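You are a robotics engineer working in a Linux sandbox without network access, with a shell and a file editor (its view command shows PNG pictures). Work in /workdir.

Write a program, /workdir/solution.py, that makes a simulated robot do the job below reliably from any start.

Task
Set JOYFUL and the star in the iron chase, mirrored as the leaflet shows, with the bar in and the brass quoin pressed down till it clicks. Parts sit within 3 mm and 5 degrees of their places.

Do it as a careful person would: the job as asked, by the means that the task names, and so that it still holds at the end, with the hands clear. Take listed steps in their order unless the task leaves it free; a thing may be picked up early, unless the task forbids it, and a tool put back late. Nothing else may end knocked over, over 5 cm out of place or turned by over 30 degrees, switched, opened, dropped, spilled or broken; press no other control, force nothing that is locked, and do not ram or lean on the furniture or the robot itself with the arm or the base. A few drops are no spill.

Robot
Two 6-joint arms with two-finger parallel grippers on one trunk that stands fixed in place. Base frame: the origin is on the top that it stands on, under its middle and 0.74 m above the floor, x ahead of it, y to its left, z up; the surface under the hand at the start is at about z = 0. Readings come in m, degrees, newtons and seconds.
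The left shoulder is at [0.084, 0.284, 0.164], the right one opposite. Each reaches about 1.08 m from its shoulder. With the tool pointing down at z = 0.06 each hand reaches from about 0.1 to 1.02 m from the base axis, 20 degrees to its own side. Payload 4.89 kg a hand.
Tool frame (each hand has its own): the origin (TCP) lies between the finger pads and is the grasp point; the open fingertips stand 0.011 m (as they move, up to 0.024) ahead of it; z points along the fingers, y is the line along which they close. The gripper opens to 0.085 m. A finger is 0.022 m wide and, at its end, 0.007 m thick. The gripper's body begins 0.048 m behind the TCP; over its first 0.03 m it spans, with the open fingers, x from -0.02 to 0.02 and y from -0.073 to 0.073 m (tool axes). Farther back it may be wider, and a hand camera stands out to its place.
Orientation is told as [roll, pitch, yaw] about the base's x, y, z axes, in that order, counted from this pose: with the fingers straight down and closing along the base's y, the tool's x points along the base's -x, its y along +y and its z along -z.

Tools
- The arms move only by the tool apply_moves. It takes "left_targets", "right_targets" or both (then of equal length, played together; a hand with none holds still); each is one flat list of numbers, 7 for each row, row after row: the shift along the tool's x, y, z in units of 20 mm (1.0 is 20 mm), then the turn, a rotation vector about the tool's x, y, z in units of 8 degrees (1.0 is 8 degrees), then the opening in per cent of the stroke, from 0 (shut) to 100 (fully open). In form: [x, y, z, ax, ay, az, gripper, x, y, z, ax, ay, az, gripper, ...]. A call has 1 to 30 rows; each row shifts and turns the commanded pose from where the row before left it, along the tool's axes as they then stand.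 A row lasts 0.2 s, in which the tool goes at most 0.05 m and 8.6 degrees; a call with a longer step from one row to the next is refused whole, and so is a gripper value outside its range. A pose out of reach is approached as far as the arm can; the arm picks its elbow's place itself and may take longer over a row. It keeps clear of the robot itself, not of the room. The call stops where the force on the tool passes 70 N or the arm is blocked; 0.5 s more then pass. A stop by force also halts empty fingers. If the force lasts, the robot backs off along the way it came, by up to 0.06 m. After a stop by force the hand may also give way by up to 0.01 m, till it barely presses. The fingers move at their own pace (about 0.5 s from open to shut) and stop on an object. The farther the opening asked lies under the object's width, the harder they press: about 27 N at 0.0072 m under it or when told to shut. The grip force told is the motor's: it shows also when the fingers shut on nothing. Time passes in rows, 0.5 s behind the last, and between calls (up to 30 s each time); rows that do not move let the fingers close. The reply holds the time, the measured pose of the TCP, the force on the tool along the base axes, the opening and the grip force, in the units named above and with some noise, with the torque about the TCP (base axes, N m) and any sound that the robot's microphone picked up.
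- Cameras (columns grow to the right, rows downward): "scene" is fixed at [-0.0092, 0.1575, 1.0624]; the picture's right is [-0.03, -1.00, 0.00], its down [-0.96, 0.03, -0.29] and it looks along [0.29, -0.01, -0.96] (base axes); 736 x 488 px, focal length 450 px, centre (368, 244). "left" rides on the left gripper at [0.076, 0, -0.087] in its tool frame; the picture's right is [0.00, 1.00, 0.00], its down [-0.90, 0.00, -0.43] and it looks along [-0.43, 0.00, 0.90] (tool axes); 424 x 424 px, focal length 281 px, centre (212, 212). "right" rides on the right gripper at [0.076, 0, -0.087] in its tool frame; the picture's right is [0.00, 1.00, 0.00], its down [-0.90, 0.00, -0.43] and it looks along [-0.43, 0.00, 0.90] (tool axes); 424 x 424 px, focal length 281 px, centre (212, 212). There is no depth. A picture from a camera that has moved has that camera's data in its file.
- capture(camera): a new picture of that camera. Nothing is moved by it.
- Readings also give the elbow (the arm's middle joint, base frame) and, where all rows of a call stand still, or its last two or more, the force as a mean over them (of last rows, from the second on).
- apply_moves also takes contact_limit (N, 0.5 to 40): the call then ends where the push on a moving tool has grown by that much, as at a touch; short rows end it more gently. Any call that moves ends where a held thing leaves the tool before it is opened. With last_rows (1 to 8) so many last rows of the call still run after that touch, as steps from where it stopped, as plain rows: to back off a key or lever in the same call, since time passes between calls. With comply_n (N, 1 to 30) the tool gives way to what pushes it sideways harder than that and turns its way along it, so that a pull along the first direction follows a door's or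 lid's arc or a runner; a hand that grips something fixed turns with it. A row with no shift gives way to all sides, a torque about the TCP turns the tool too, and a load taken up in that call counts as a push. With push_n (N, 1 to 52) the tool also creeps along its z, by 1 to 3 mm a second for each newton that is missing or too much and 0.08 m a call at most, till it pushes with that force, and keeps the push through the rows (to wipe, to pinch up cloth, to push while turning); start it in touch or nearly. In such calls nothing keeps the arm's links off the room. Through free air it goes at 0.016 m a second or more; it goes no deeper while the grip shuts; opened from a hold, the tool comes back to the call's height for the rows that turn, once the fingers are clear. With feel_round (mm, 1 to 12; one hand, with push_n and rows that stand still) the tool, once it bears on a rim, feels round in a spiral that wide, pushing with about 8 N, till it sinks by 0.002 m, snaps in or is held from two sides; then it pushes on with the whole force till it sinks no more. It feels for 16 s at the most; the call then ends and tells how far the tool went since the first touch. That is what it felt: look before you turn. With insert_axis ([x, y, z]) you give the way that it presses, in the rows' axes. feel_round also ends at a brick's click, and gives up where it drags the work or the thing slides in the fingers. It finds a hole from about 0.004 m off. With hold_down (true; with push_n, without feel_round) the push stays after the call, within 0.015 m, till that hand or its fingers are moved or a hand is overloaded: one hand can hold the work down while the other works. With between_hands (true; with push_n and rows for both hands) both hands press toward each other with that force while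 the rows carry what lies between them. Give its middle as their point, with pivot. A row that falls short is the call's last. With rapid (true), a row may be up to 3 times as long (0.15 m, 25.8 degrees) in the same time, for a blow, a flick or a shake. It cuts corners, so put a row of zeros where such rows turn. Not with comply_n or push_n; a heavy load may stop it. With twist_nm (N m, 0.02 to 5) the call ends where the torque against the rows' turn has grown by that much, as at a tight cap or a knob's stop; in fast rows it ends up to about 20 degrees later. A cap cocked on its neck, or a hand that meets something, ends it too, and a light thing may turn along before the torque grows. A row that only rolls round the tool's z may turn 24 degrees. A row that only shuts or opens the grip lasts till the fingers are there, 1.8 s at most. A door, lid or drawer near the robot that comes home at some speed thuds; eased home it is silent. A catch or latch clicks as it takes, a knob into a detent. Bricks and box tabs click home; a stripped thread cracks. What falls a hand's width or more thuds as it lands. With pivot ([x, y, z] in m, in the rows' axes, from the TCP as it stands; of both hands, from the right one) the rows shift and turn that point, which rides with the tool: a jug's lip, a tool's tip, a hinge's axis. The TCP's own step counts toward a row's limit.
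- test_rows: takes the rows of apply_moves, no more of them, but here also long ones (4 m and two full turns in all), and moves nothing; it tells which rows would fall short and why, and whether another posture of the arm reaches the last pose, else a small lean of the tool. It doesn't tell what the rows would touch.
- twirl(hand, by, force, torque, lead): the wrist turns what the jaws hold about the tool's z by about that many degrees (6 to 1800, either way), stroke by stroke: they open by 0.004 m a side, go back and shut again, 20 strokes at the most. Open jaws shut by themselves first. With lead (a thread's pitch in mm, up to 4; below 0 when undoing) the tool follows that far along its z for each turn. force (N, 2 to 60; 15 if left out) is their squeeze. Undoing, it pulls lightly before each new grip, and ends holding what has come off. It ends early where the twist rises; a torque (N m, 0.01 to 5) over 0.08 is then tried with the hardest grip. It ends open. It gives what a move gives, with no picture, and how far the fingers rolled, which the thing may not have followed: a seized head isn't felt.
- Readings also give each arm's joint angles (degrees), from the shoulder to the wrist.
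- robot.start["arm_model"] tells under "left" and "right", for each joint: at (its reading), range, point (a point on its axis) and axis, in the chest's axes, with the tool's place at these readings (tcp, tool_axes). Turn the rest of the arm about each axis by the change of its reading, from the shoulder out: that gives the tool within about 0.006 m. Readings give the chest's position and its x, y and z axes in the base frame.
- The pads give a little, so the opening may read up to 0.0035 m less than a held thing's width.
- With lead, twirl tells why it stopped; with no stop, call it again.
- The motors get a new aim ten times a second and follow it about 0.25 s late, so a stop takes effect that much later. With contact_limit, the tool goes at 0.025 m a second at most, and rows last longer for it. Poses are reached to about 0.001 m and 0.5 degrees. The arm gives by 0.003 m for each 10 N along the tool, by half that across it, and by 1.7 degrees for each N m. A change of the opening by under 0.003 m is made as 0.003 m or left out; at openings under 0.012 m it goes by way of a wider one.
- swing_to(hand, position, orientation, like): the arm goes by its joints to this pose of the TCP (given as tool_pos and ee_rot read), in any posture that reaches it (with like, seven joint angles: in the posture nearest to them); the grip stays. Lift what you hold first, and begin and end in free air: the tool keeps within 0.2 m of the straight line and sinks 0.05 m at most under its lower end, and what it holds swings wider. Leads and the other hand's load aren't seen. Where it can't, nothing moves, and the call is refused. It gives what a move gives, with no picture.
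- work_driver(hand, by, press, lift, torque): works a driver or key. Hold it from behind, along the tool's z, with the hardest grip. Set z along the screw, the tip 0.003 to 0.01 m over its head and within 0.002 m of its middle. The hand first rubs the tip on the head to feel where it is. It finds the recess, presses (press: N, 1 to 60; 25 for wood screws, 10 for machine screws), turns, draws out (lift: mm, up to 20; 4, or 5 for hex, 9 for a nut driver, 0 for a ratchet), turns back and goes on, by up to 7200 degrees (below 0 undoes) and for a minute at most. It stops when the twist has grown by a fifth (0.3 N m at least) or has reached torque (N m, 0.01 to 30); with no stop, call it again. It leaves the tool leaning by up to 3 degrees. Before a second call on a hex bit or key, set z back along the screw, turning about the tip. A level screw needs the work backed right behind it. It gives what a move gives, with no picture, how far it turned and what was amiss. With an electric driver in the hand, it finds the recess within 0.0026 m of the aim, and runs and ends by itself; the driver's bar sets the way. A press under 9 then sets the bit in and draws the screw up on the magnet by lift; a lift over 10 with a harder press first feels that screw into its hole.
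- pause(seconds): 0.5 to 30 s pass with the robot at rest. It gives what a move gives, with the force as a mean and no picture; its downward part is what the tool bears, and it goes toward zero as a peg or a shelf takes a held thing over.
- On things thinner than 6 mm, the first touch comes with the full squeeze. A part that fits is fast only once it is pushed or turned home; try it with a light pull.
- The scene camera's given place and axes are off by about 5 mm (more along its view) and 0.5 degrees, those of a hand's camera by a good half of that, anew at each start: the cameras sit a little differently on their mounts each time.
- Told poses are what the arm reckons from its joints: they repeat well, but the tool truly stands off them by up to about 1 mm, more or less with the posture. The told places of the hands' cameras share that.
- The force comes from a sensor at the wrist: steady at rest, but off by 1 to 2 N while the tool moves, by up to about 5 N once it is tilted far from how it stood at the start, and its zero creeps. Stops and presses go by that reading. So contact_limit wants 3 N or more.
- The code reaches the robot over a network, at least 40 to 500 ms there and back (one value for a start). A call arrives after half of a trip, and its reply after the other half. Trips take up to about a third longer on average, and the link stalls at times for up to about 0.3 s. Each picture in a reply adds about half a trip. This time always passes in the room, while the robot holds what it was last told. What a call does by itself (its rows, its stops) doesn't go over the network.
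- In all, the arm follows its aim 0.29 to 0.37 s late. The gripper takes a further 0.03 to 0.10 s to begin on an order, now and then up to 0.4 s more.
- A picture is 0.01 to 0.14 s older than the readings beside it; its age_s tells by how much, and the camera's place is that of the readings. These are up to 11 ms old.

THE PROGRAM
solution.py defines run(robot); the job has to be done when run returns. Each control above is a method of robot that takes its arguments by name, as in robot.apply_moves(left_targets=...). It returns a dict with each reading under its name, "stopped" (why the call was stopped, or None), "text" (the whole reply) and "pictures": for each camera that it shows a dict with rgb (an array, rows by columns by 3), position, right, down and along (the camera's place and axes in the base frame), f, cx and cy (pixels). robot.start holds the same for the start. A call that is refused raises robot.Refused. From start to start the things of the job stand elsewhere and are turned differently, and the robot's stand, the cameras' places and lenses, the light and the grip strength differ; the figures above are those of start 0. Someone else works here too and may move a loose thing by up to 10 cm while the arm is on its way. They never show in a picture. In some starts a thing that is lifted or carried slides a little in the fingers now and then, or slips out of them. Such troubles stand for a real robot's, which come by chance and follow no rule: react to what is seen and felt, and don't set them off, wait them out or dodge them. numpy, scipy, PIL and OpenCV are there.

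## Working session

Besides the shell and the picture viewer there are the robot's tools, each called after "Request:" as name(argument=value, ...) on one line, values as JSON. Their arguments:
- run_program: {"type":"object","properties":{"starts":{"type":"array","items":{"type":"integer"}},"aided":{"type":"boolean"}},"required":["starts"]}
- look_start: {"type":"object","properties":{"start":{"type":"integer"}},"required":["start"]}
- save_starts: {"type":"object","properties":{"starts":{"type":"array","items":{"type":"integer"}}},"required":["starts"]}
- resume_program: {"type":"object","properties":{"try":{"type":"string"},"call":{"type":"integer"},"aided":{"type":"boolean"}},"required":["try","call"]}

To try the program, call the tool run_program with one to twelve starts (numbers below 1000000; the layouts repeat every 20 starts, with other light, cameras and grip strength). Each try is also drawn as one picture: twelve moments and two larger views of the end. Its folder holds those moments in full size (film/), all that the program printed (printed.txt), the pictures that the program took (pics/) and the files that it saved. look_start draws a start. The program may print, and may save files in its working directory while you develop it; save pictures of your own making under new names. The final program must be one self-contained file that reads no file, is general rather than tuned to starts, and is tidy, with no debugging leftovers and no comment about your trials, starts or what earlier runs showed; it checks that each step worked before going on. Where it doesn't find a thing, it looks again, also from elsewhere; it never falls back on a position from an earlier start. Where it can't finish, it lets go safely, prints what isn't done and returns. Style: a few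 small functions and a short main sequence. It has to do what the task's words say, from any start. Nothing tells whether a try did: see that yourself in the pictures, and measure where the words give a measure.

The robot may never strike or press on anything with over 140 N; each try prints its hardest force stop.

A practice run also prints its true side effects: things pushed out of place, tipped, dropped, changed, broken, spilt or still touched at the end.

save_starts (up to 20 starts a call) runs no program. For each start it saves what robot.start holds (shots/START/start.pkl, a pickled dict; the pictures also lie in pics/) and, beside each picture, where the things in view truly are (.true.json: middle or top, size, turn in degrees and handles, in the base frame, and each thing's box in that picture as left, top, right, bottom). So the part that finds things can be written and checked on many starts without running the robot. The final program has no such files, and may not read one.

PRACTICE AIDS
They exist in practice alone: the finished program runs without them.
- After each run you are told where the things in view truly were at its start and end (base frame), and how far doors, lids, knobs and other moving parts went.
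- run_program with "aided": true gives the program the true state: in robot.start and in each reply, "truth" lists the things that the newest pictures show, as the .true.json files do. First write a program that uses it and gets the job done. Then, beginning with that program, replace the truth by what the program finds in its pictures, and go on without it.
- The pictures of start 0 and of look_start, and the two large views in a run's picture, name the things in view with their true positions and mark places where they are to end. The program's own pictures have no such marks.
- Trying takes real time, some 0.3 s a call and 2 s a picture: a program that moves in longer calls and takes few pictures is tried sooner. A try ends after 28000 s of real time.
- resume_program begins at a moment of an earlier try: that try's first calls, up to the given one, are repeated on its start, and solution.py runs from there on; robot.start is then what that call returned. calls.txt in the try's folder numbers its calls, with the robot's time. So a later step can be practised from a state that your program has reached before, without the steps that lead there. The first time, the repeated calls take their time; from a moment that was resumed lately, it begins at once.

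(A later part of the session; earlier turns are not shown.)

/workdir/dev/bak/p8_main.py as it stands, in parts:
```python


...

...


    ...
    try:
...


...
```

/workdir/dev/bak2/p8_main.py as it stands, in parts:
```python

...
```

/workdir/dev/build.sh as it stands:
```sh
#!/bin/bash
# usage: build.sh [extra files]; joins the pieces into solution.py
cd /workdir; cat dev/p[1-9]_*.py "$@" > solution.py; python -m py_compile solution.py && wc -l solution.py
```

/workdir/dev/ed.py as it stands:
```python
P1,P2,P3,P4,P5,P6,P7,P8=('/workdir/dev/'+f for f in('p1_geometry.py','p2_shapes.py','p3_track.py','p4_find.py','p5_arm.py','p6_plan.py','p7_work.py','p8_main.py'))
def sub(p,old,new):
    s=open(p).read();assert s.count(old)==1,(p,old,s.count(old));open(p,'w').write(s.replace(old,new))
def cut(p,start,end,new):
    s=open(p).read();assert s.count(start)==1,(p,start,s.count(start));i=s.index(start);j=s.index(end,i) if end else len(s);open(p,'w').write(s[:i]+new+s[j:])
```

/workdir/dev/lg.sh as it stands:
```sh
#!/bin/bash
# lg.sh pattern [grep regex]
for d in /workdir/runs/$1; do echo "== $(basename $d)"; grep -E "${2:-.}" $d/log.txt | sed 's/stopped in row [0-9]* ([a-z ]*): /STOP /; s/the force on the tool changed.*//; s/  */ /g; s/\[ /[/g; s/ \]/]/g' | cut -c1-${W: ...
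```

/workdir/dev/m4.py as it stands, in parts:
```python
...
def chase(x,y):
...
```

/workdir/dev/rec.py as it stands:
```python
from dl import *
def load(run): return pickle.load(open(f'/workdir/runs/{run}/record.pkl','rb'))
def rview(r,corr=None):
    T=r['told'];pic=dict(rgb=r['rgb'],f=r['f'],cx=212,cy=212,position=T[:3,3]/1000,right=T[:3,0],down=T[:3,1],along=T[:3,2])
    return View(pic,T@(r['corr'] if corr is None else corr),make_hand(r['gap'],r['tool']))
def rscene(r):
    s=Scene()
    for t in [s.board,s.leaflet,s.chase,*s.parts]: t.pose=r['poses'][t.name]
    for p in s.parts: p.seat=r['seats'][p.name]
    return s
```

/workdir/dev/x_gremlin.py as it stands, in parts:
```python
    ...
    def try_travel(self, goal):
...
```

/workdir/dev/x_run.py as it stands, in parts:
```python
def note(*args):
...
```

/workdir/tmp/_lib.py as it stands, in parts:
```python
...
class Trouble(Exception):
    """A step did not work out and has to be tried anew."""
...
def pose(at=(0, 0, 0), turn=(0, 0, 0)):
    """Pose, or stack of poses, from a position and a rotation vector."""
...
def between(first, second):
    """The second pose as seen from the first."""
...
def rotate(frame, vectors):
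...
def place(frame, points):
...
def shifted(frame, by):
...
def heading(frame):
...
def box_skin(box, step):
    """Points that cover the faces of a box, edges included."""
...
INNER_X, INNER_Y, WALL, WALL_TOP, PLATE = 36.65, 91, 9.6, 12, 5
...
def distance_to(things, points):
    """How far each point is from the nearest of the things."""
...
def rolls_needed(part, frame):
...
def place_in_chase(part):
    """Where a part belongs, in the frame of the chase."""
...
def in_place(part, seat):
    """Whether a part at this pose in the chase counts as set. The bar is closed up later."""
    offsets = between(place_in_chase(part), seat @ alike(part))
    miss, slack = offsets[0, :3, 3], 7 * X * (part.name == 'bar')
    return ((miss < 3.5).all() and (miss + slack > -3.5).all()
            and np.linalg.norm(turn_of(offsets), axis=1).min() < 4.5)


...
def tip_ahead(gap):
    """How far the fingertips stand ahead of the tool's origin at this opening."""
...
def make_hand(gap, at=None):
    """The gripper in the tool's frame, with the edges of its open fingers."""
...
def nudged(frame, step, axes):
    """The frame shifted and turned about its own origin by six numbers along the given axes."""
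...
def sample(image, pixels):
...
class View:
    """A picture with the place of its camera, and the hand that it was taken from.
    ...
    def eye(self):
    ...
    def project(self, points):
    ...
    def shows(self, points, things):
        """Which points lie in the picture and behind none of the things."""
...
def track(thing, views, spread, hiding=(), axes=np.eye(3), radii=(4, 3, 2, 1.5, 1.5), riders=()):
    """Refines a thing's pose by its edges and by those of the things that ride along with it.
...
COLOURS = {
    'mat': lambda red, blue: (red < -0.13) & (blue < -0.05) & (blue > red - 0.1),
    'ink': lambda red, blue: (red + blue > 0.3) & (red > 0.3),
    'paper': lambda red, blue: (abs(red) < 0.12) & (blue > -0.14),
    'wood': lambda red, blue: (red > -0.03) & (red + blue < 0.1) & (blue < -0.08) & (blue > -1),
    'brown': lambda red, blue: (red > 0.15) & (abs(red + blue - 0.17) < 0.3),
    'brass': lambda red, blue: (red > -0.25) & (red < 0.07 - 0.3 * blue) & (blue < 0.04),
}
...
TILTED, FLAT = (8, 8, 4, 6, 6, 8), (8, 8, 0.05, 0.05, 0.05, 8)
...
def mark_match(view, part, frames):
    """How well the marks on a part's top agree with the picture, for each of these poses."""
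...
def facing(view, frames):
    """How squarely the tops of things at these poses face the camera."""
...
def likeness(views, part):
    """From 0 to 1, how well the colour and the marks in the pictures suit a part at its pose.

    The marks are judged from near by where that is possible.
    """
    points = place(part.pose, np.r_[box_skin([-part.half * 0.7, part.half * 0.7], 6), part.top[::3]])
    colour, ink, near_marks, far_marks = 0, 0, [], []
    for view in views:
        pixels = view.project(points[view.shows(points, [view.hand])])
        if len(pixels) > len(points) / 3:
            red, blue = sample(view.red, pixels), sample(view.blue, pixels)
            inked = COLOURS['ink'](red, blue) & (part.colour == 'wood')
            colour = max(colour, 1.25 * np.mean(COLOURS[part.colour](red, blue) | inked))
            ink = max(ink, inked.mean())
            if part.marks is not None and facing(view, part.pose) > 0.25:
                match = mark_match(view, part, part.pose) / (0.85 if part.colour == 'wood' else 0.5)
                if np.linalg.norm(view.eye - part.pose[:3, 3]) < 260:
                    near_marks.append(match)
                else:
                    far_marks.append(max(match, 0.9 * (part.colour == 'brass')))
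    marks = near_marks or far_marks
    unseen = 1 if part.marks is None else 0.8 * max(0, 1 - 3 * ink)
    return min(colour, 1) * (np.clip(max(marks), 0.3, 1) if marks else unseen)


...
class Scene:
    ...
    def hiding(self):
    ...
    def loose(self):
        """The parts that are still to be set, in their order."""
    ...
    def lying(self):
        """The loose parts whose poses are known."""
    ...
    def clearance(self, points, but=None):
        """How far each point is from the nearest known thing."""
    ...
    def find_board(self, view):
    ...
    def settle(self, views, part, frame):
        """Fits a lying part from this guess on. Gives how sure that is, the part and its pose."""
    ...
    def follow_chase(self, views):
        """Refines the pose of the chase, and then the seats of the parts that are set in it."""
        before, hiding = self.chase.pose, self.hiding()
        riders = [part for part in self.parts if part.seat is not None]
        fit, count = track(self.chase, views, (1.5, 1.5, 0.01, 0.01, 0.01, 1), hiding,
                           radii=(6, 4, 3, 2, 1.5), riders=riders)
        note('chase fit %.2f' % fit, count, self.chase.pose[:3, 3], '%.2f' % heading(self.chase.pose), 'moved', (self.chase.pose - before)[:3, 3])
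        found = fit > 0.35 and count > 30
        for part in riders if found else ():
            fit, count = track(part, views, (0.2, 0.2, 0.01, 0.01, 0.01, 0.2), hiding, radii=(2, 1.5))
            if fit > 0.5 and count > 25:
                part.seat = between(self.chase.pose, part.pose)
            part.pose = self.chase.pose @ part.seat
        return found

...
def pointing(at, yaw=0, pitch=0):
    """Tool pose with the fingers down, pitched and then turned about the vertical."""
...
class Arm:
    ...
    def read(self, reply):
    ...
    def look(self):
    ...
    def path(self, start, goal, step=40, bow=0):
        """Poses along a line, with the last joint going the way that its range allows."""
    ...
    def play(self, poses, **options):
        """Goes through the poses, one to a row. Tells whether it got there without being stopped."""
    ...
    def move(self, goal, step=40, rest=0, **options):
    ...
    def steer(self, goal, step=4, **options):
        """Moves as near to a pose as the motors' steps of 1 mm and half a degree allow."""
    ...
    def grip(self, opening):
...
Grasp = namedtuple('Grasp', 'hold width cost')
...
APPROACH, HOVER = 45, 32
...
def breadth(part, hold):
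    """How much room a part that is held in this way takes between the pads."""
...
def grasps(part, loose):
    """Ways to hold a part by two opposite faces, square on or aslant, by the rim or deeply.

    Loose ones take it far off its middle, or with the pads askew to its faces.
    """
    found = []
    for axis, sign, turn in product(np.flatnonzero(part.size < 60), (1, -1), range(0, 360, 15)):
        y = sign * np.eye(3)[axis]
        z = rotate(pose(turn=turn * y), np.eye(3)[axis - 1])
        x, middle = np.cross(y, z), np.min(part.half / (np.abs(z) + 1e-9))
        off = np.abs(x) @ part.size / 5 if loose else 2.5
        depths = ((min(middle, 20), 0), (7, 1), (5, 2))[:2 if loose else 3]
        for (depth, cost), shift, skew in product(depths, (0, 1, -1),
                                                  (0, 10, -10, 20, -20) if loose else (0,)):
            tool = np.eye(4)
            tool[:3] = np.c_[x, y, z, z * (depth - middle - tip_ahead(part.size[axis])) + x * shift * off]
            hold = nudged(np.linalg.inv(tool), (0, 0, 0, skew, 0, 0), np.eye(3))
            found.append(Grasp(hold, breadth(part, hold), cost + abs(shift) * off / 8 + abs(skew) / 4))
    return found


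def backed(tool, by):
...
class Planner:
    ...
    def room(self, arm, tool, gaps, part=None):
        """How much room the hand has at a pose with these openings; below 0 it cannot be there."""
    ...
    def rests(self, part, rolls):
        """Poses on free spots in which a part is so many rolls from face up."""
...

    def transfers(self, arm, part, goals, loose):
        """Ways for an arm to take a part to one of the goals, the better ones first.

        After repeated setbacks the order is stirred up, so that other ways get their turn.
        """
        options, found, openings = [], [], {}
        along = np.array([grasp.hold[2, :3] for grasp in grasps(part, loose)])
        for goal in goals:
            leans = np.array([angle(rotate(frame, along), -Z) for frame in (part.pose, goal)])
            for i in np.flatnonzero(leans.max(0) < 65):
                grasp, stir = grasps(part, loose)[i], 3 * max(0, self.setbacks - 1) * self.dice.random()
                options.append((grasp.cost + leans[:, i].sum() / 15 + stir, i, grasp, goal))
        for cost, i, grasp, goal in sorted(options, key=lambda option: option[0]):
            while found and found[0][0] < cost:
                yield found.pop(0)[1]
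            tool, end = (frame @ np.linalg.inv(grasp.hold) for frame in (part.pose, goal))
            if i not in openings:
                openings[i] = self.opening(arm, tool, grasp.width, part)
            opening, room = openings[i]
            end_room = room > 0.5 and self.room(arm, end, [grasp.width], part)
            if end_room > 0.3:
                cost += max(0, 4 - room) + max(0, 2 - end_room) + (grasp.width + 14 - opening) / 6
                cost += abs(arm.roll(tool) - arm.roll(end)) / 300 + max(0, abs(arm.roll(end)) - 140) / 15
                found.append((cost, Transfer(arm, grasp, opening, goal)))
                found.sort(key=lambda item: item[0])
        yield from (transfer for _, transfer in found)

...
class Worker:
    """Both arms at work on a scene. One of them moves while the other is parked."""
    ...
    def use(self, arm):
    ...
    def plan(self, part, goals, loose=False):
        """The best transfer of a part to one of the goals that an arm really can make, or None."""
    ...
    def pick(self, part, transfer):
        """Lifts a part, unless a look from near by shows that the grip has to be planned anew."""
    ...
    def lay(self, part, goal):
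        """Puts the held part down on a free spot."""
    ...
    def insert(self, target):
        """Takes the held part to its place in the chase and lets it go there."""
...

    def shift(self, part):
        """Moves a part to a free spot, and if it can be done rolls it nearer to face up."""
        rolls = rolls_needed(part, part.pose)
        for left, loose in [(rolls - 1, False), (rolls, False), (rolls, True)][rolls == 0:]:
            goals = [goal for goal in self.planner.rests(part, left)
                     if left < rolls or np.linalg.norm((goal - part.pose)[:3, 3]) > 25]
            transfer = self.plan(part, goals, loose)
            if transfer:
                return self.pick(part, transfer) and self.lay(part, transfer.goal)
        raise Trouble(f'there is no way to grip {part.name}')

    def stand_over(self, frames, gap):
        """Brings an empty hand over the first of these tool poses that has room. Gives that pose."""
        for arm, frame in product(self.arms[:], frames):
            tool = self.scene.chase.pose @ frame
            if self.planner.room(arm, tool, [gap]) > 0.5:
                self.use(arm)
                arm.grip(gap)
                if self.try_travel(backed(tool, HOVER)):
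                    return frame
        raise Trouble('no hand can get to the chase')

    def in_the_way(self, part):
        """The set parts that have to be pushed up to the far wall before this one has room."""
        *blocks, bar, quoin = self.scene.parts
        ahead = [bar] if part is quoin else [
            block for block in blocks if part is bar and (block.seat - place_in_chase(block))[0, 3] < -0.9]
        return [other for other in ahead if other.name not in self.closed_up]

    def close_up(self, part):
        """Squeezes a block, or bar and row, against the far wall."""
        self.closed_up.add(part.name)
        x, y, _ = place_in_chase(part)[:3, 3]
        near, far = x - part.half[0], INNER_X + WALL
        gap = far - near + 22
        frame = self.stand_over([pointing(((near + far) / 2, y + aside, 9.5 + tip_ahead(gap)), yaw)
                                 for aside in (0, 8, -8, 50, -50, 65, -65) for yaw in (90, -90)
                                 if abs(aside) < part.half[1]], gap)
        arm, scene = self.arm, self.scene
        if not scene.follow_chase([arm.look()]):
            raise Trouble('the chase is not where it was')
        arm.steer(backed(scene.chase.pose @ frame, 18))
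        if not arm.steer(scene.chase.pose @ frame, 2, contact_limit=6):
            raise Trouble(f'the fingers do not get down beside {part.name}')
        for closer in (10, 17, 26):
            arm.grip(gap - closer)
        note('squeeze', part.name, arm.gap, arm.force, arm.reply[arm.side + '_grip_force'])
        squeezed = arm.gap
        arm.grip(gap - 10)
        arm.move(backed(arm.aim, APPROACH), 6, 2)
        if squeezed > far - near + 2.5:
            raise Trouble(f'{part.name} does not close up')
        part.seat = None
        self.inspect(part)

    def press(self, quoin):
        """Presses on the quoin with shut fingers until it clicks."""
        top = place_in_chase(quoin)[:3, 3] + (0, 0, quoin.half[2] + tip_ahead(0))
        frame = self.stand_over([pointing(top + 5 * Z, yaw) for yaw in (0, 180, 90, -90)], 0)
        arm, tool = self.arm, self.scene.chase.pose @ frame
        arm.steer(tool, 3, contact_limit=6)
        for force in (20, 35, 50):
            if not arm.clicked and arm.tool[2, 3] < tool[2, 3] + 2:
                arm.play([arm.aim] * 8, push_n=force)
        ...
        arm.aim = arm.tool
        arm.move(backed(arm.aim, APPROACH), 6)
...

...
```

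View /workdir/tmp/a.png

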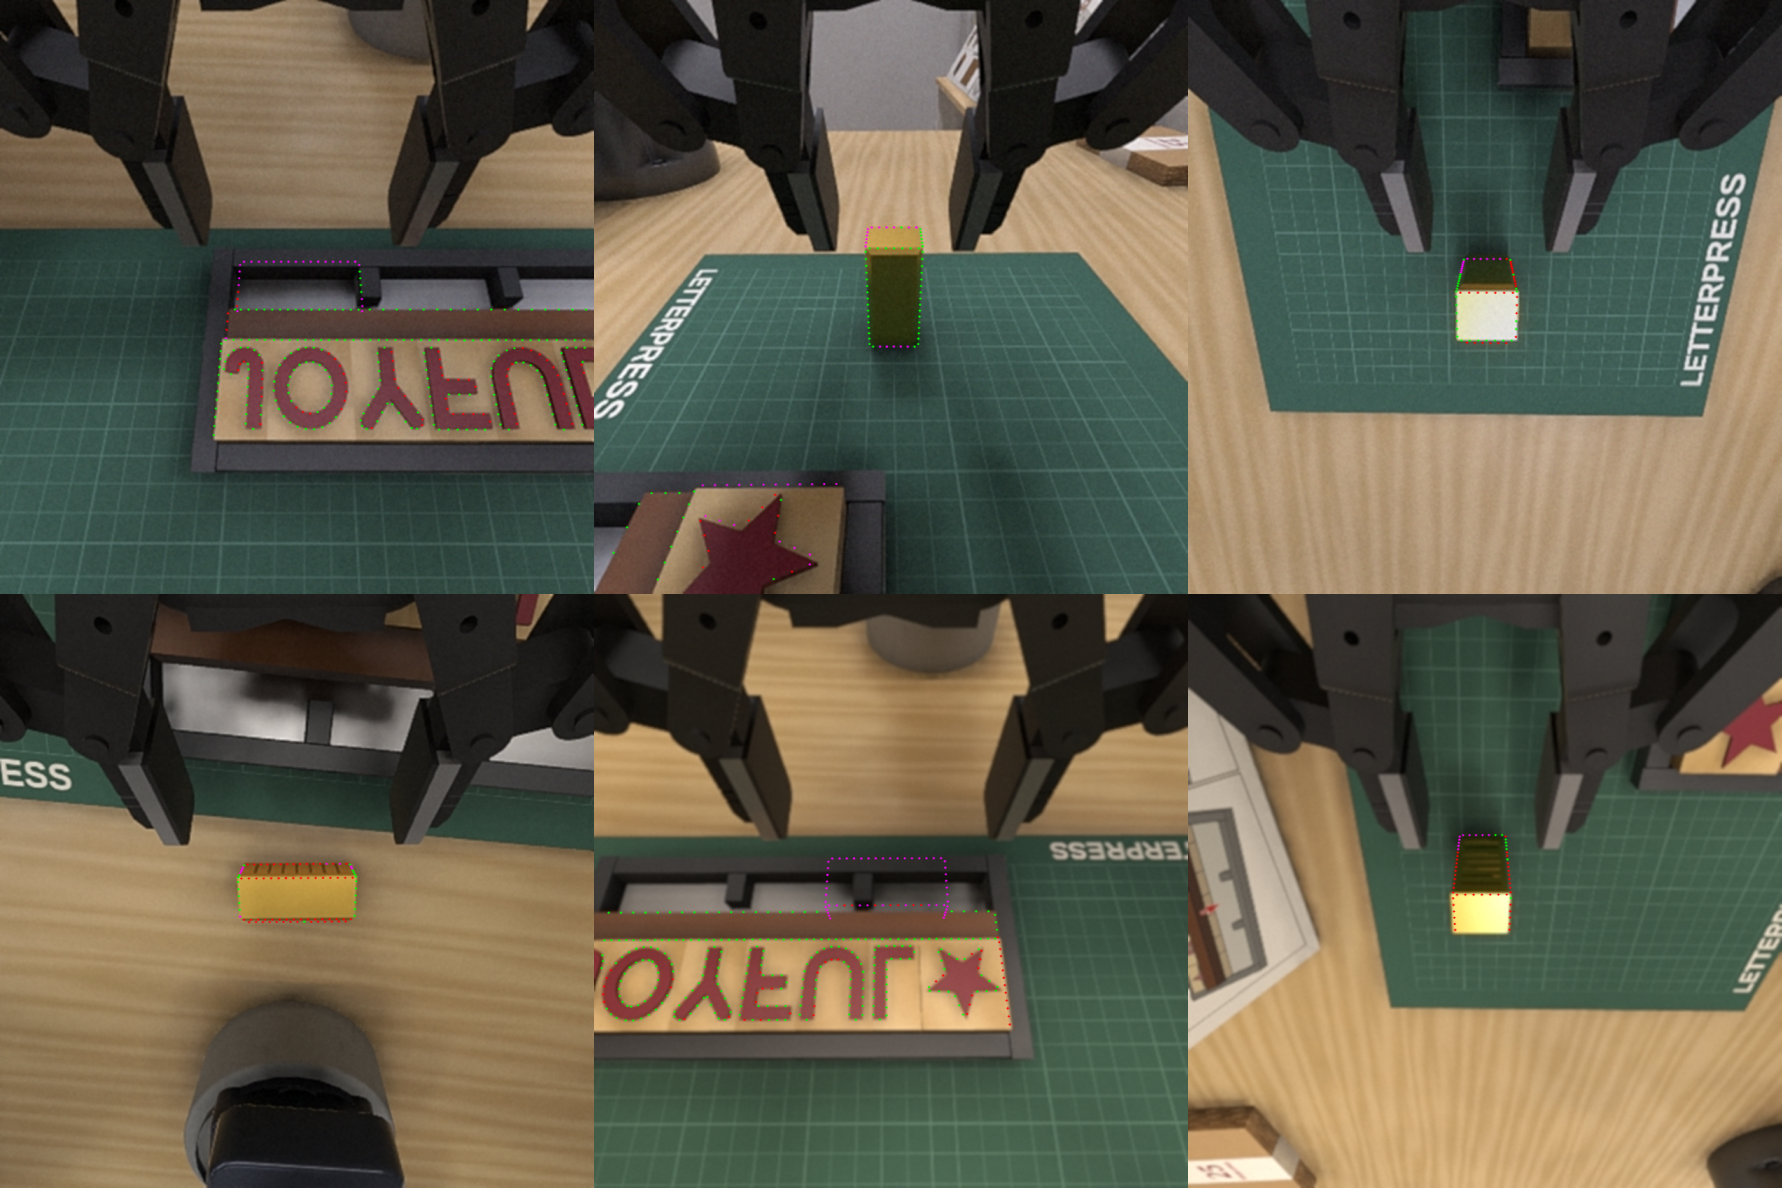

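```bash
cd /workdir/dev; export OMP_NUM_THREADS=1; cat > w3.py <<'E'
from rec import *
L.note=lambda *a:None
for a in '024_start48:76 024_start48:94 024_start40:81 024_start47:59 024_start46:46 023_start44:46 023_start44:51'.split():
    run,i=a.split(':');r=load(run)[int(i)];v=rview(r);s=rscene(r);p=s.loose()[0];start=p.pose
    for flip in pose(turn=np.r_[[0*X],180*np.eye(3)]):
        sc,_,f=s.settle([v],p,start@flip);p.pose=f
        pts=place(f,np.r_[box_skin([-p.half*.7,p.half*.7],6),p.top[::3]]);px=v.project(pts[v.shows(pts,[v.hand])])
        red,blue=sample(v.red,px),sample(v.blue,px)
        fit,c=track(p,[v],FLAT,s.hiding(),radii=(1.5,))
        print(a,p.name,'score %.2f fit %.2f n %d like %.2f facing %.2f'%(sc,fit,c,likeness([v],p),facing(v,f)),'mark %.2f'%(mark_match(v,p,f) if p.marks is not None else 0),'col %.2f'%COLOURS[p.colour](red,blue).mean(),np.percentile(red,[10,50,90]),np.percentile(blue,[10,50,90]))
E
python w3.py; cat > w4.py <<'E'
from rec import *
L.note=lambda *a:None
import glob
for d in sorted(glob.glob('/workdir/runs/02[0-4]_*/record.pkl')):
    R=pickle.load(open(d,'rb'))
    k=[i for i,r in enumerate(R) if r['tag']=='pick'][0]
    s=rscene(R[k]);p=s.parts[-1]
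    if p.pose is None: print(d,'no quoin');continue
    out=[]
    for r in R[k-3:k]:
        v=rview(r);pts=place(p.pose,np.r_[box_skin([-p.half*.7,p.half*.7],6),p.top[::3]]);px=v.project(pts[v.shows(pts,[v.hand])])
        if len(px)>len(pts)/3:
            out.append('%.2f/%.2f/%.0f'%(np.median(sample(v.red,px)),np.median(sample(v.blue,px)),np.median(sample(v.rgb,px)[:,1])))
    print(d.split('/')[-2],*out)
E
python w4.py
```

```text
024_start48:76 quoin score 0.25 fit 0.75 n 65 like 0.34 facing 0.84 mark 0.17 col 0.96 [-0.14 -0.06  0.14] [-1.01 -0.95 -0.74]
024_start48:76 quoin score 0.51 fit 0.64 n 94 like 0.80 facing -0.83 mark 0.04 col 1.00 [-0.09 -0.03  0.21] [-1.01 -0.95 -0.69]
024_start48:76 quoin score 0.51 fit 0.64 n 94 like 0.80 facing -0.83 mark 0.04 col 1.00 [-0.09 -0.03  0.21] [-1.01 -0.95 -0.69]
024_start48:76 quoin score 0.25 fit 0.75 n 65 like 0.34 facing 0.84 mark 0.17 col 0.96 [-0.14 -0.06  0.14] [-1.01 -0.95 -0.74]
024_start48:94 quoin score 0.18 fit 0.61 n 71 like 0.30 facing 0.33 mark 0.15 col 1.00 [-0.18 -0.1   0.2 ] [-0.8  -0.65 -0.17]
024_start48:94 quoin score 0.54 fit 0.67 n 100 like 0.80 facing -0.32 mark -0.01 col 1.00 [0.01 0.02 0.03] [-0.72 -0.18 -0.11]
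024_start48:94 quoin score 0.54 fit 0.67 n 100 like 0.80 facing -0.32 mark -0.01 col 1.00 [0.01 0.02 0.03] [-0.72 -0.18 -0.11]
024_start48:94 quoin score 0.18 fit 0.61 n 71 like 0.30 facing 0.33 mark 0.15 col 1.00 [-0.18 -0.1   0.2 ] [-0.8  -0.65 -0.17]
024_start40:81 quoin score 0.40 fit 0.75 n 89 like 0.54 facing 0.33 mark 0.69 col 0.43 [0.18 0.33 0.36] [-0.92 -0.78 -0.64]
024_start40:81 quoin score 0.47 fit 0.59 n 74 like 0.80 facing -0.32 mark -0.01 col 0.93 [0.18 0.19 0.23] [-0.78 -0.77 -0.74]
024_start40:81 quoin score 0.47 fit 0.59 n 74 like 0.80 facing -0.32 mark -0.01 col 0.93 [0.18 0.19 0.23] [-0.78 -0.77 -0.74]
024_start40:81 quoin score 0.40 fit 0.75 n 89 like 0.54 facing 0.33 mark 0.69 col 0.43 [0.18 0.33 0.36] [-0.92 -0.78 -0.64]
024_start47:59 quoin score 0.26 fit 0.79 n 58 like 0.33 facing 0.55 mark 0.16 col 1.00 [-0.13  0.01  0.08] [-1.15 -0.99 -0.56]
024_start47:59 quoin score 0.40 fit 0.50 n 100 like 0.80 facing -0.54 mark 0.01 col 1.00 [-0.04  0.01  0.1 ] [-1.16 -0.9  -0.31]
024_start47:59 quoin score 0.40 fit 0.50 n 100 like 0.80 facing -0.54 mark 0.01 col 1.00 [-0.04  0.01  0.1 ] [-1.16 -0.9  -0.31]
024_start47:59 quoin score 0.26 fit 0.79 n 58 like 0.33 facing 0.55 mark 0.16 col 1.00 [-0.13  0.01  0.08] [-1.15 -0.99 -0.56]
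024_start46:46 bar score 0.38 fit 0.07 n 70 like 0.64 facing 0.64 mark 0.00 col 0.58 [-0.03  0.3   0.39] [-0.42 -0.31 -0.04]
024_start46:46 bar score 0.36 fit 0.48 n 143 like 0.82 facing 0.53 mark 0.00 col 0.61 [-0.02  0.33  0.39] [-0.42 -0.32 -0.04]
024_start46:46 bar score 0.35 fit 0.48 n 143 like 0.82 facing 0.53 mark 0.00 col 0.60 [-0.03  0.33  0.39] [-0.42 -0.32 -0.04]
024_start46:46 bar score 0.38 fit 0.07 n 70 like 0.65 facing 0.64 mark 0.00 col 0.58 [-0.03  0.3   0.39] [-0.42 -0.32 -0.04]
023_start44:46 bar score 0.34 fit 0.02 n 67 like 0.68 facing 0.51 mark 0.00 col 0.46 [-0.33  0.17  0.39] [-0.43 -0.31 -0.06]
023_start44:46 bar score 0.29 fit 0.45 n 130 like 0.77 facing 0.41 mark 0.00 col 0.54 [-0.26  0.3   0.39] [-0.45 -0.38 -0.15]
023_start44:46 bar score 0.29 fit 0.45 n 130 like 0.77 facing 0.41 mark 0.00 col 0.54 [-0.26  0.3   0.39] [-0.45 -0.38 -0.15]
023_start44:46 bar score 0.34 fit 0.02 n 67 like 0.69 facing 0.51 mark 0.00 col 0.46 [-0.33  0.18  0.39] [-0.43 -0.32 -0.06]
023_start44:51 bar score 0.37 fit 0.37 n 88 like 1.00 facing 0.78 mark 0.00 col 0.97 [0.29 0.33 0.38] [-0.32 -0.25 -0.2 ]
023_start44:51 bar score 0.40 fit 0.47 n 156 like 1.00 facing -0.78 mark 0.00 col 1.00 [0.29 0.33 0.38] [-0.32 -0.25 -0.2 ]
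023_start44:51 bar score 0.40 fit 0.47 n 156 like 1.00 facing -0.78 mark 0.00 col 1.00 [0.29 0.33 0.38] [-0.32 -0.25 -0.2 ]
023_start44:51 bar score 0.37 fit 0.37 n 88 like 1.00 facing 0.78 mark 0.00 col 0.97 [0.29 0.33 0.38] [-0.32 -0.25 -0.2 ]
020_start12 0.10/-0.61/206 0.01/-0.18/239
020_start13 0.07/-0.52/222 0.03/-0.27/239 0.18/-0.73/191
020_start14 -0.01/-0.48/234 -0.04/-0.15/244
020_start15 -0.04/-0.21/254 0.14/-0.66/195 0.20/-0.75/143
020_start16 0.02/-0.38/230 -0.01/-0.09/248 0.07/-0.58/220Traceback (most recent call last):
  File "/workdir/dev/w4.py", line 6, in <module>
    k=[i for i,r in enumerate(R) if r['tag']=='pick'][0]
      ~~~~~~~~~~~~~~~~~~~~~~~~~~~~~~~~~~~~~~~~~~~~~~~^^^
IndexError: list index out of range
```

```bash
cd /workdir; cat dev/x_exp_quoin.py | head -50; grep -n "capture" runs/024_start46/calls.txt | sed -n '54,60p'; grep -n "capture" runs/024_start49/calls.txt | sed -n '48,53p'; grep -n "capture" runs/024_start25/calls.txt | sed -n '42,46p'; grep -E "LOOK|TROUBLE" runs/024_start46/log.txt | grep -A5 "869 TROUBLE"; grep -E "LOOK|TROUBLE" runs/024_start49/log.txt | grep -A5 "679 TROUBLE"
```

```text
def note(*args):
    with open('log.txt', 'a') as f, np.printoptions(precision=2, suppress=True, linewidth=250):
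        print(*args, file=f)


def restore(robot, run, i):
    import pickle
    r = pickle.load(open(f'/workdir/runs/{run}/record.pkl', 'rb'))[i]
    start = dict(robot.start)
    first = pickle.load(open(f'/workdir/shots/{int(run.split("start")[1]) % 20}/start.pkl', 'rb'))
    note(list(start), list(start['pictures']))
    class R:
        def __getattr__(self, k): return getattr(robot, k)
    fake = R(); fake.start = first
    w = Worker(fake); s = w.scene
    for t in [s.board, s.leaflet, s.chase, *s.parts]: t.pose = r['poses'][t.name]
    for p in s.parts: p.seat = r['seats'][p.name]
    if w.arm.side != r['side']: w.arms.reverse()
    a = w.arm
    a.mount = between(r['tool'], r['told']); a.correction = r['corr']
    a.read(robot.pause(seconds=0.5)); a.aim = a.tool
    if r['held']:
        a.opening = 0; w.held = [p for p in s.parts if p.name == r['held']][0]; w.hold = r['hold']
    return w


def run(robot):
    x = robot.start['right_tool_pos']
    w = restore(robot, RUN, LOOK); a = w.arm; s = w.scene; p = w.held
    def rep(tag):
        c = w.in_chase()
        note(tag, c[:3, 3], 'F', rotate(np.linalg.inv(s.chase.pose), a.force), 'T', a.reply[a.side + '_wrist_torque'], 'lag', (a.tool - a.aim)[:3, 3], a.reply['stopped'])
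    def go(by, tag):
        a.aim = shifted(a.aim, by); a.read(robot.apply_moves(**rows(by))); rep(tag)
    def rows(by):
        goal = a.aim; a.aim = shifted(goal, -np.asarray(by)); r = a.rows([goal] * 4); a.aim = goal
        return r
    def both():
        v = a.look(); s.follow_chase([v]); h = w.hold; p.pose = a.tool @ h
        f = track(p, [v], (2, .05, 2, .02, 5, .05), s.hiding(), a.tool[:3, :3], (6, 4, 3, 2, 1.5, 1.5))[0]
        w.hold = between(a.tool, p.pose)
        note('free fit', f, (w.hold - h)[:3, 3], turn_of(w.hold @ np.linalg.inv(h)), 'camera side', (v.eye - p.pose[:3, 3]))
    turn = np.eye(4); turn[:3, :3] = np.round(w.in_chase()[:3, :3])
    at = lambda x, y, z: pose((x, y, z + 10.5)) @ turn
    both(); w.steer_part(at(-31, 0, 16)); both(); w.steer_part(at(-31, 0, 15))
    rep('start')
    f0 = a.force.copy()
    for i in range(7):
347:347 660.4 s capture
362:362 687.0 s capture
366:366 692.0 s capture
370:370 696.8 s capture
376:376 729.1 s capture
388:388 750.3 s capture
392:392 755.2 s capture
301:301 476.5 s capture
316:316 500.9 s capture
320:320 505.1 s capture
324:324 509.2 s capture
331:331 522.6 s capture
335:335 526.7 s capture
255:255 358.6 s capture
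270:270 379.7 s capture
274:274 383.3 s capture
278:278 386.8 s capture
284:284 409.7 s capture
 869 TROUBLE gremlin 
 883 LOOK 53 look_down
 888 LOOK 54 look_down
 893 LOOK 55 look_down
 963 LOOK 56 pick
 973 TROUBLE the fingers did not close on bar 
 679 TROUBLE gremlin 
 688 LOOK 47 look_down
 692 LOOK 48 look_down
 695 LOOK 49 look_down
 701 TROUBLE no hand can get to the chase 
 710 LOOK 50 look_down
```

```bash
cd /workdir/dev; export OMP_NUM_THREADS=1; python - <<'E'
from ed import *
# colours
sub(P4,"(red > -0.25) & (red < 0.07 - 0.3 * blue) & (blue < 0.04)","(red > -0.25) & (red < 0.03 - 0.45 * blue) & (blue < -0.1)")
sub(P4,"""            colour = max(colour, 1.25 * np.mean(COLOURS[part.colour](red, blue) | inked))
""","""            glare = (sample(view.rgb, pixels)[:, 1] > 225) & (part.colour == 'brass')
            colour = max(colour, 1.25 * np.mean(COLOURS[part.colour](red, blue) | inked | glare))
""")
# slack
sub(P2,'''counts as set. The bar is closed up later."""''','''counts as set. Gaps are closed up later."""''')
sub(P2,"7 * X * (part.name == 'bar')","7 * X * (part.name != 'quoin')")
# loose grasps
cut(P6,"        x, middle = np.cross(y, z)","    return found",'''        x, ways_in = np.cross(y, z), part.half / (np.abs(z) + 1e-9)
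        middle, entered = ways_in.min(), ways_in.argmin()
        aside = np.diag(part.size)[3 - axis - entered] / 4.5 if loose else 2.5 * x
        depths = ((min(middle, 20), 0), (7, 1), (5, 2))[:2 if loose else 3]
        for (depth, cost), shift, skew in product(depths, (0, 1, -1),
                                                  (0, 10, -10, 20, -20) if loose else (0,)):
            tool = np.eye(4)
            tool[:3] = np.c_[x, y, z, z * (depth - middle - tip_ahead(part.size[axis])) + shift * aside]
            hold = nudged(np.linalg.inv(tool), (0, 0, 0, skew, 0, 0), np.eye(3))
            cost += np.linalg.norm(shift * aside) / 8 + abs(skew) / 4
            found.append(Grasp(hold, breadth(part, hold), cost))
''')
sub(P6,"    def transfers(self",'''    def slide(self, part):
        """The shortest free shift along the board that gets a part well clear of the others."""
        others = [thing for thing in self.scene.hiding() if thing is not part]
        points, middle = place(part.pose, part.skin[::3]) + 2 * Z, part.pose[None, :3, 3]
        least = min(0, self.scene.clearance(points, part).min()) - 1.5
        wanted = distance_to(others, middle)[0] + 25
        for length, yaw in product(range(30, 141, 10), range(0, 360, 15)):
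            step = rotate(pose(turn=(heading(self.scene.chase.pose) + yaw) * Z), length * X)
            if distance_to(others, middle + step)[0] > wanted and all(
                    self.scene.clearance(points + share * step, part).min() > least
                    for share in np.linspace(0, 1, length // 8)):
                return step
        return None

    def transfers(self''')
cut(P7,"    def shift(self, part):","    def in_the_way",'''    def shift(self, part):
        """Moves a part to a free spot, and if it can be done rolls it nearer to face up."""
        rolls = rolls_needed(part, part.pose)
        for left, loose in [(rolls - 1, False), (rolls, False), (rolls, True)][rolls == 0:]:
            if loose and self.planner.setbacks % 3 < 2:
                self.drag(part)
            goals = [goal for goal in self.planner.rests(part, left)
                     if left < rolls or np.linalg.norm((goal - part.pose)[:3, 3]) > 25]
            transfer = self.plan(part, goals, loose)
            if transfer:
                self.planner.setbacks += 0.5 * (left == rolls)
                return self.pick(part, transfer) and self.lay(part, transfer.goal)
        raise Trouble(f'there is no way to grip {part.name}')

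    def drag(self, part):
        """Slides a cramped part into the open with shut fingers on its top, where that is possible."""
        arm, step = self.arm, self.planner.slide(part)
        top = (*part.pose[:2, 3], place(part.pose, part.skin)[:, 2].max() + tip_ahead(0) + 2)
        tools = [pointing(top, heading(self.scene.chase.pose) + yaw) for yaw in (0, 180, 90, -90)]
        tool = None if step is None else self.stand_over(tools, 0)
        note('drag', part.name, step, tool is not None)
        if tool is not None:
            arm = self.arm
            arm.steer(tool, 3, contact_limit=6)
            arm.play([arm.aim] * 5, push_n=DRAG_N)
            arm.aim = arm.tool
            arm.move(shifted(arm.aim, step), 5, push_n=DRAG_N)
            note('dragged', arm.tool[:3, 3] - tool[:3, 3], arm.force)
            arm.aim = arm.tool
            raise Trouble(f'{part.name} had to be drawn into the open')

    def stand_over(self, tools, gap):
        """Brings an empty hand over the first of these poses that has room. Gives that pose."""
        for arm, tool in product(self.arms[:], tools):
            if self.planner.room(arm, tool, [gap]) > 0.5:
                self.use(arm)
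                arm.grip(gap)
                if self.try_travel(backed(tool, HOVER)):
                    return tool
        return None

''')
cut(P7,"        self.closed_up.add(part.name)\n","        if not scene.follow_chase([arm.look()]):",'''        scene, (x, y, _) = self.scene, place_in_chase(part)[:3, 3]
        near, far = x - part.half[0], INNER_X + WALL
        gap = far - near + 22
        frames = [pointing(((near + far) / 2, y + aside, 9.5 + tip_ahead(gap)), yaw)
                  for aside in (0, 8, -8, 50, -50, 65, -65) for yaw in (90, -90)
                  if abs(aside) < part.half[1]]
        tool = self.stand_over(scene.chase.pose @ frames, gap)
        for other in scene.lying() if tool is None else ():
            if distance_to([other], place(scene.chase.pose, [(far + 10, y, 5)])) < 25:
                return self.shift(other)
        self.closed_up.add(part.name)
        if tool is None:
            raise Trouble(f'no hand can get to {part.name}')
        arm, frame = self.arm, between(scene.chase.pose, tool)
''')
sub(P7,"""        frame = self.stand_over([pointing(top + 5 * Z, yaw) for yaw in (0, 180, 90, -90)], 0)
        arm, tool = self.arm, self.scene.chase.pose @ frame
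""","""        frames = [pointing(top + 5 * Z, yaw) for yaw in (0, 180, 90, -90)]
        tool = self.stand_over(self.scene.chase.pose @ frames, 0)
        if tool is None:
            raise Trouble('no hand can get to the quoin')
        arm = self.arm
""")
sub(P7,"\n\ndef note(","DRAG_N = 5\n\n\ndef note(")
E
cat > x_resume.py <<'E'


_run3 = run


def run(robot):
    import pickle, glob
    RESUME = {46: ('024_start46', 55), 49: ('024_start49', 49), 25: ('024_start25', 43)}
    name, i = RESUME[WHICH]
    R = pickle.load(open(f'/workdir/runs/{name}/record.pkl', 'rb')); r = R[i]
    first = pickle.load(open(f'/workdir/shots/{int(name.split("start")[1]) % 20}/start.pkl', 'rb'))
    class Fake:
        def __getattr__(self, k): return getattr(robot, k)
    fake = Fake(); fake.start = first
    init = Worker.__init__

    def restore(w, rob):
        init(w, rob); s = w.scene
        for t in [s.board, s.leaflet, s.chase, *s.parts]: t.pose = r['poses'][t.name]
        for p in s.parts: p.seat = r['seats'][p.name]
        s.leaflet.boxes[0] = [(-2, -215, -20), (150, 215, 300)]
        if w.arm.side != r['side']: w.arms.reverse()
        reply = robot.pause(seconds=0.5)
        for a in w.arms:
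            q = [x for x in R[:i + 1] if x['side'] == a.side and x['tag'] != 'measure_camera'] 
            q = [x for x in R[9:] if x['side'] == a.side][:1] or q
            a.mount, a.measured = between(q[-1]['tool'], q[-1]['told']), True
            a.read(reply); a.aim = a.tool
        v = [x for x in R if x['tag'] == 'look_down'][0]
        s.find_board(View(dict(rgb=v['rgb'], f=v['f'], cx=212, cy=212), v['told'], make_hand(v['gap'], v['tool'])))
        s.board.pose = r['poses']['board']; w.planner.setbacks = 1
    Worker.__init__ = restore
    _run3(fake)
E
cd ..; echo "WHICH = 46" > tmp/which.py; bash dev/build.sh dev/x_run.py dev/x_resume.py tmp/which.py
```

```text
1756 solution.py
```

Request:
resume_program(try="024_start46", call=370)

```text
start 46: the program ran to its end; ended at 1056 s after 187 calls; force stops 0; side effects: none; picture: runs/025_start46/film.png
truly, at the start (base frame, m): letter j block middle [0.254, 0.077, 0.02], turned 162.0 degrees; letter o block middle [0.116, -0.261, 0.02], turned -14.0 degrees; letter y block middle [0.232, 0.163, 0.02], turned -35.0 degrees; letter f block middle [0.344, -0.29, 0.017], turned 86.0 degrees; letter u block middle [0.14, 0.171, 0.02], turned -132.0 degrees; letter l block middle [0.254, -0.233, 0.02], turned -155.0 degrees; star block middle [0.25, 0.01, 0.02], turned -93.0 degrees; spacing bar middle [0.303, -0.075, 0.017], turned -90.0 degrees; brass quoin middle [0.251, -0.075, 0.019], turned -90.0 degrees; greeting in type leaflet middle [0.483, 0.053, 0.133], turned -94.0 degrees; envelope pack middle [0.52, 0.415, 0.01], turned -83.0 degrees
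truly, at the end (base frame, m): letter j block middle [0.184, -0.157, 0.025], turned -90.0 degrees; letter o block middle [0.184, -0.132, 0.025], turned 90.0 degrees; letter y block middle [0.184, -0.104, 0.025], turned -90.0 degrees; letter f block middle [0.184, -0.08, 0.025], turned -90.0 degrees; letter u block middle [0.184, -0.055, 0.025], turned -90.0 degrees; letter l block middle [0.184, -0.03, 0.025], turned -90.0 degrees; star block middle [0.184, -0.002, 0.025], turned -90.0 degrees; spacing bar middle [0.159, -0.075, 0.022], turned 90.0 degrees; brass quoin middle [0.14, -0.075, 0.024], turned -90.0 degrees; greeting in type leaflet middle [0.483, 0.053, 0.133], turned -94.0 degrees
Setback: bar had to be drawn into the open.
Setback: the fingers did not close on bar.
Done: all is set and the quoin is home.
```

```bash
cd /workdir; W=150 dev/lg.sh '025_start46' "GREM|TROUBLE|found|pick |gap|SHORT|drag|HEARD" | head -40; echo "WHICH = 49" > tmp/which.py; bash dev/build.sh dev/x_run.py dev/x_resume.py tmp/which.py
```

```text
== 025_start46
 35 found bar 0.58 [229. -97. 17.] 3/0 False
 36 found quoin 0.64 [252. -75. 19.] 0/0 False
 66 drag bar [0.04 -120. 0.] True
 73 SHORT [-0.07 0.39 6.4] [-1. 0.1 4.3] []
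 91 dragged [0.37 -118.31 -6.4] [0.9 3.7 6.5]
 91 TROUBLE bar had to be drawn into the open 
 123 found bar 0.86 [231. -205. 17.] 3/0 False
 123 found quoin 0.93 [251. -75. 19.] 0/0 False
 141 found bar 0.66 [231. -204. 17.] 3/0 False
 141 pick bar rolls 0 right hold [-0. 0. 28.72] lean 15 open 28 moved [-0.35 0.87 -0.] [-0. 0. -0.]
 150 gap 18.0 14.0
 155 TROUBLE the fingers did not close on bar 
 187 found bar 0.91 [230. -206. 16.] 12/90 False
 187 found quoin 0.91 [252. -75. 19.] 0/0 False
 203 found bar 0.75 [231. -205. 16.] -112/90 False
 203 pick bar rolls 2 right hold [-0. 0. 27.21] lean 30 open 32 moved [0.44 0.56 0.02] [-0.04 0. -0.]
 209 gap 18.0 18.0
 237 SHORT [-0.9 -0.4 1.92] [1.5 2.2 0.5] STOP 
 257 found bar 1.10 [296. 25. 98.] -90/90 False
 257 pick bar rolls 1 right hold [2.5 0. 35.4] lean 30 open 28 moved [0.27 -0.59 -0.] [-0. 0.29 -0.03]
 262 gap 14.0 14.0
 289 SHORT [1.35 0.11 -0.4] [1.1 2.2 0.3] STOP 
 315 found bar 0.76 [295. 25. 17.] -0/0 False
 315 pick bar rolls 0 right hold [-0. 0. 28.72] lean 15 open 28 moved [-0.37 0.06 -0.01] [0.01 -0. -0.06]
 324 gap 14.0 14.0
 430 found quoin 0.84 [252. -75. 19.] 0/0 False
 430 pick quoin rolls 0 right hold [2.5 0. 24.5] lean 0 open 64 moved [-0.34 -0.06 0.02] [0. 0.01 0.23]
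 438 gap 50.0 50.0
 483 SHORT [0.34 -0.43 -1.98] [-0.1 0.5 1.1] STOP 
 507 HEARD ['heard: snap']
 507 SHORT [-0.16 0.22 5.34] [-3.3 -4.3 21.9] ['heard: snap']
 511 SHORT [0. -0.5 7.1] [-0.4 1. 0.1] []
1756 solution.py
```

Request:
resume_program(try="024_start49", call=324)

```text
start 49: the program crashed; ended at 511 s after 1 calls; force stops 0; side effects: none; picture: runs/026_start49/film.png
truly, at the start (base frame, m): letter j block middle [0.427, 0.063, 0.02], turned 37.0 degrees; letter o block middle [0.27, -0.294, 0.02], turned 76.0 degrees; letter y block middle [0.245, 0.058, 0.02], turned 96.0 degrees; letter f block middle [0.34, -0.309, 0.02], turned -24.0 degrees; letter u block middle [0.204, 0.131, 0.02], turned -165.0 degrees; letter l block middle [0.445, -0.255, 0.017], turned -37.0 degrees; star block middle [0.301, 0.091, 0.02], turned 105.0 degrees; spacing bar middle [0.403, -0.125, 0.017], turned -90.0 degrees; brass quoin middle [0.354, -0.151, 0.019], turned 136.0 degrees; greeting in type leaflet middle [0.591, -0.103, 0.133], turned -87.0 degrees; envelope pack middle [0.62, 0.365, 0.01], turned -83.0 degrees; letterpress board middle [0.315, -0.125, 0.004], turned -90.0 degrees; iron chase middle [0.265, -0.125, 0.017], turned -90.0 degrees; jute twine middle [0.63, -0.555, 0.037], turned 90.0 degrees
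truly, at the end (base frame, m): letter j block middle [0.283, -0.207, 0.025], turned -90.0 degrees; letter o block middle [0.283, -0.182, 0.025], turned 90.0 degrees; letter y block middle [0.283, -0.154, 0.025], turned -90.0 degrees; letter f block middle [0.283, -0.13, 0.025], turned -90.0 degrees; letter u block middle [0.283, -0.105, 0.025], turned -90.0 degrees; letter l block middle [0.279, -0.08, 0.025], turned -91.0 degrees; star block middle [0.283, -0.052, 0.025], turned -90.0 degrees; spacing bar middle [0.319, -0.128, 0.027], turned -94.0 degrees; brass quoin middle [0.354, -0.151, 0.019], turned 136.0 degrees; letterpress board middle [0.315, -0.125, 0.004], turned -90.0 degrees; iron chase middle [0.265, -0.125, 0.017], turned -90.0 degrees; greeting in type leaflet middle [0.591, -0.103, 0.133], turned -87.0 degrees
Traceback (most recent call last):
  File "solution.py", line 1755, in run
    _run3(fake)
    ~~~~~^^^^^^
  File "solution.py", line 1720, in run
    _run(robot)
    ~~~~^^^^^^^
  File "solution.py", line 1681, in run
    worker = Worker(robot)
  File "solution.py", line 1718, in <lambda>
    Worker.__init__ = lambda self, robot: (init(self, robot), W.append(self))[0]
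                                           ~~~~^^^^^^^^^^^^^
  File "solution.py", line 1749, in restore
    a.mount, a.measured = between(q[-1]['tool'], q[-1]['told']), True
                                  ~^^^^
IndexError: list index out of range
```

```bash
cd /workdir; python - <<'E'
import sys;sys.path.insert(0,'dev')
from ed import *
sub('dev/x_resume.py',"""            q = [x for x in R[:i + 1] if x['side'] == a.side and x['tag'] != 'measure_camera'] 
            q = [x for x in R[9:] if x['side'] == a.side][:1] or q
            a.mount, a.measured = between(q[-1]['tool'], q[-1]['told']), True
""","""            q = [x for x in R[9:] if x['side'] == a.side and x['tag'] != 'measure_camera']
            if q: a.mount, a.measured = between(q[-1]['tool'], q[-1]['told']), True
            else: a.measured = True
""")
E
bash dev/build.sh dev/x_run.py dev/x_resume.py tmp/which.py
```

```text
1756 solution.py
```

Request:
resume_program(try="024_start49", call=324)

```text
start 49: the program ran to its end; ended at 882 s after 202 calls; force stops 0; side effects: none; picture: runs/027_start49/film.png
truly, at the start (base frame, m): letter j block middle [0.427, 0.063, 0.02], turned 37.0 degrees; letter o block middle [0.27, -0.294, 0.02], turned 76.0 degrees; letter y block middle [0.245, 0.058, 0.02], turned 96.0 degrees; letter f block middle [0.34, -0.309, 0.02], turned -24.0 degrees; letter u block middle [0.204, 0.131, 0.02], turned -165.0 degrees; letter l block middle [0.445, -0.255, 0.017], turned -37.0 degrees; star block middle [0.301, 0.091, 0.02], turned 105.0 degrees; spacing bar middle [0.403, -0.125, 0.017], turned -90.0 degrees; brass quoin middle [0.354, -0.151, 0.019], turned 136.0 degrees; greeting in type leaflet middle [0.591, -0.103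, 0.133], turned -87.0 degrees; envelope pack middle [0.62, 0.365, 0.01], turned -83.0 degrees; letterpress board middle [0.315, -0.125, 0.004], turned -90.0 degrees; iron chase middle [0.265, -0.125, 0.017], turned -90.0 degrees; jute twine middle [0.63, -0.555, 0.037], turned 90.0 degrees
truly, at the end (base frame, m): letter j block middle [0.283, -0.207, 0.025], turned -90.0 degrees; letter o block middle [0.283, -0.182, 0.025], turned 90.0 degrees; letter y block middle [0.284, -0.154, 0.025], turned -90.0 degrees; letter f block middle [0.284, -0.13, 0.025], turned -90.0 degrees; letter u block middle [0.284, -0.105, 0.025], turned -90.0 degrees; letter l block middle [0.284, -0.079, 0.025], turned -90.0 degrees; star block middle [0.284, -0.052, 0.025], turned -90.0 degrees; spacing bar middle [0.207, -0.047, 0.031], turned -148.0 degrees; brass quoin middle [0.358, -0.151, 0.019], turned 131.0 degrees; greeting in type leaflet middle [0.591, -0.103, 0.133], turned -87.0 degrees
Setback: bar had to be drawn into the open.
Setback: there is no way to grip bar.
Setback: bar had to be drawn into the open.
Setback: bar cannot be made out in the fingers.
Setback: the fingers did not close on bar.
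Setback: the right arm was stopped: stopped in row 15 (right hand): the held thing left the tool; the commanded pose is now the measured one.
Not done: bar is not set, quoin is not set, the quoin is not pressed home
```

```bash
cd /workdir; W=150 dev/lg.sh '027_start49' "GREM|TROUBLE|found|pick |gap|SHORT|drag|HEARD|squeeze|in hand|LOOK.*(pick|measure)" | head -70
```

```text
== 027_start49
 32 found bar 0.74 [319. -128. 27.] 180/43 False
 34 found quoin 0.68 [355. -151. 19.] 46/0 False
 59 drag bar [-0.31 140. 0.] True
 81 SHORT [-0.36 -1. 24.9] [-0.4 -0.6 0.4] []
 81 dragged [-0.29 139.23 -27.9] [-0.4 -0.6 0.4]
 81 TROUBLE bar had to be drawn into the open 
 108 found bar 0.76 [321. -126. 16.] -20/90 False
 108 found quoin 0.76 [358. -150. 19.] 41/0 False
 137 squeeze L 45.5 [-3.9 -1.7 11.4] 9.6
 162 TROUBLE there is no way to grip bar 
 199 found bar 0.75 [322. -126. 16.] 101/90 False
 200 found quoin 0.73 [358. -150. 19.] 40/0 False
 220 drag bar [0.07 140. 0.] True
 239 dragged [0.63 139.22 -2.21] [0.8 -2.9 5.6]
 239 TROUBLE bar had to be drawn into the open 
 268 found bar 0.70 [323. -24. 15.] 85/90 False
 270 found quoin 0.70 [358. -150. 19.] 41/0 False
 288 LOOK 14 pick
 288 found bar 0.85 [323. -24. 16.] 91/90 False
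 288 pick bar rolls 2 right hold [0. 0. 33.13] lean 60 open 25 moved [-0.44 0.11 0.] [-0.03 -0. -0.]
 296 gap 17.9 18.0
 308 LOOK 15 measure
 308 in hand bar fit 0.38 moved [0.51 -0.02 0.] [0. 0.01 -0.01]
 308 TROUBLE bar cannot be made out in the fingers 
 325 SHORT [10.04 0.03 -7.96] [5.1 2.7 -0.4] STOP 
 357 found bar 0.85 [378. -3. 17.] 0/0 False
 358 found quoin 0.73 [358. -150. 19.] 41/0 False
 373 LOOK 19 pick
 373 found bar 0.73 [378. -3. 18.] 0/0 False
 373 pick bar rolls 0 right hold [-0. 0. 28.4] lean 0 open 28 moved [0.05 0.24 0.] [-0. -0. -0.01]
 381 gap 0.0 14.0
 386 TROUBLE the fingers did not close on bar 
 413 found bar 0.89 [378. -3. 16.] -24/90 False
 413 found quoin 0.79 [358. -150. 19.] 41/0 False
 427 LOOK 23 pick
 427 found bar 0.84 [378. -3. 16.] 3/90 False
 427 pick bar rolls 2 right hold [0. 0. 27.21] lean 30 open 32 moved [-0.49 0.77 0.] [-0.04 -0. 0.]
 436 gap 17.9 18.0
 454 LOOK 24 measure
 454 in hand bar fit 0.74 moved [0.7 0.01 -0.] [-0. 0. 0.01]
 464 SHORT [-2.69 0.3 -2.59] [-2.7 -2.1 -0.1] STOP 
 491 LOOK 25 pick
 491 found bar 1.13 [278. 97. 98.] 90/90 False
 491 pick bar rolls 1 right hold [-2.5 0. 24.4] lean 60 open 28 moved [1.93 0.88 -0.] [-0.01 -0.05 -0.06]
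 500 gap 14.0 14.0
 520 LOOK 26 measure
 520 in hand bar fit 0.94 moved [0.33 0.02 -0.] [-0. 0.01 0.03]
 528 SHORT [1.1 1.21 -3.39] [-1.6 -0.6 2.5] STOP 
 544 LOOK 27 pick
 544 found bar 1.04 [315. 56. 18.] -91/0 False
 544 pick bar rolls 0 right hold [-0. 0. 28.4] lean 0 open 28 moved [-0.4 0.58 0.] [0. 0. -0.51]
 551 gap 14.0 14.0
 560 SHORT [-54.58 19.27 -4.41] [1. 1.2 0.1] STOP the held thing left the tool; the commanded pose is now the measured one
 560 TROUBLE the right arm was stopped: STOP the held thing left the tool; the commanded pose is now the measured one 
```

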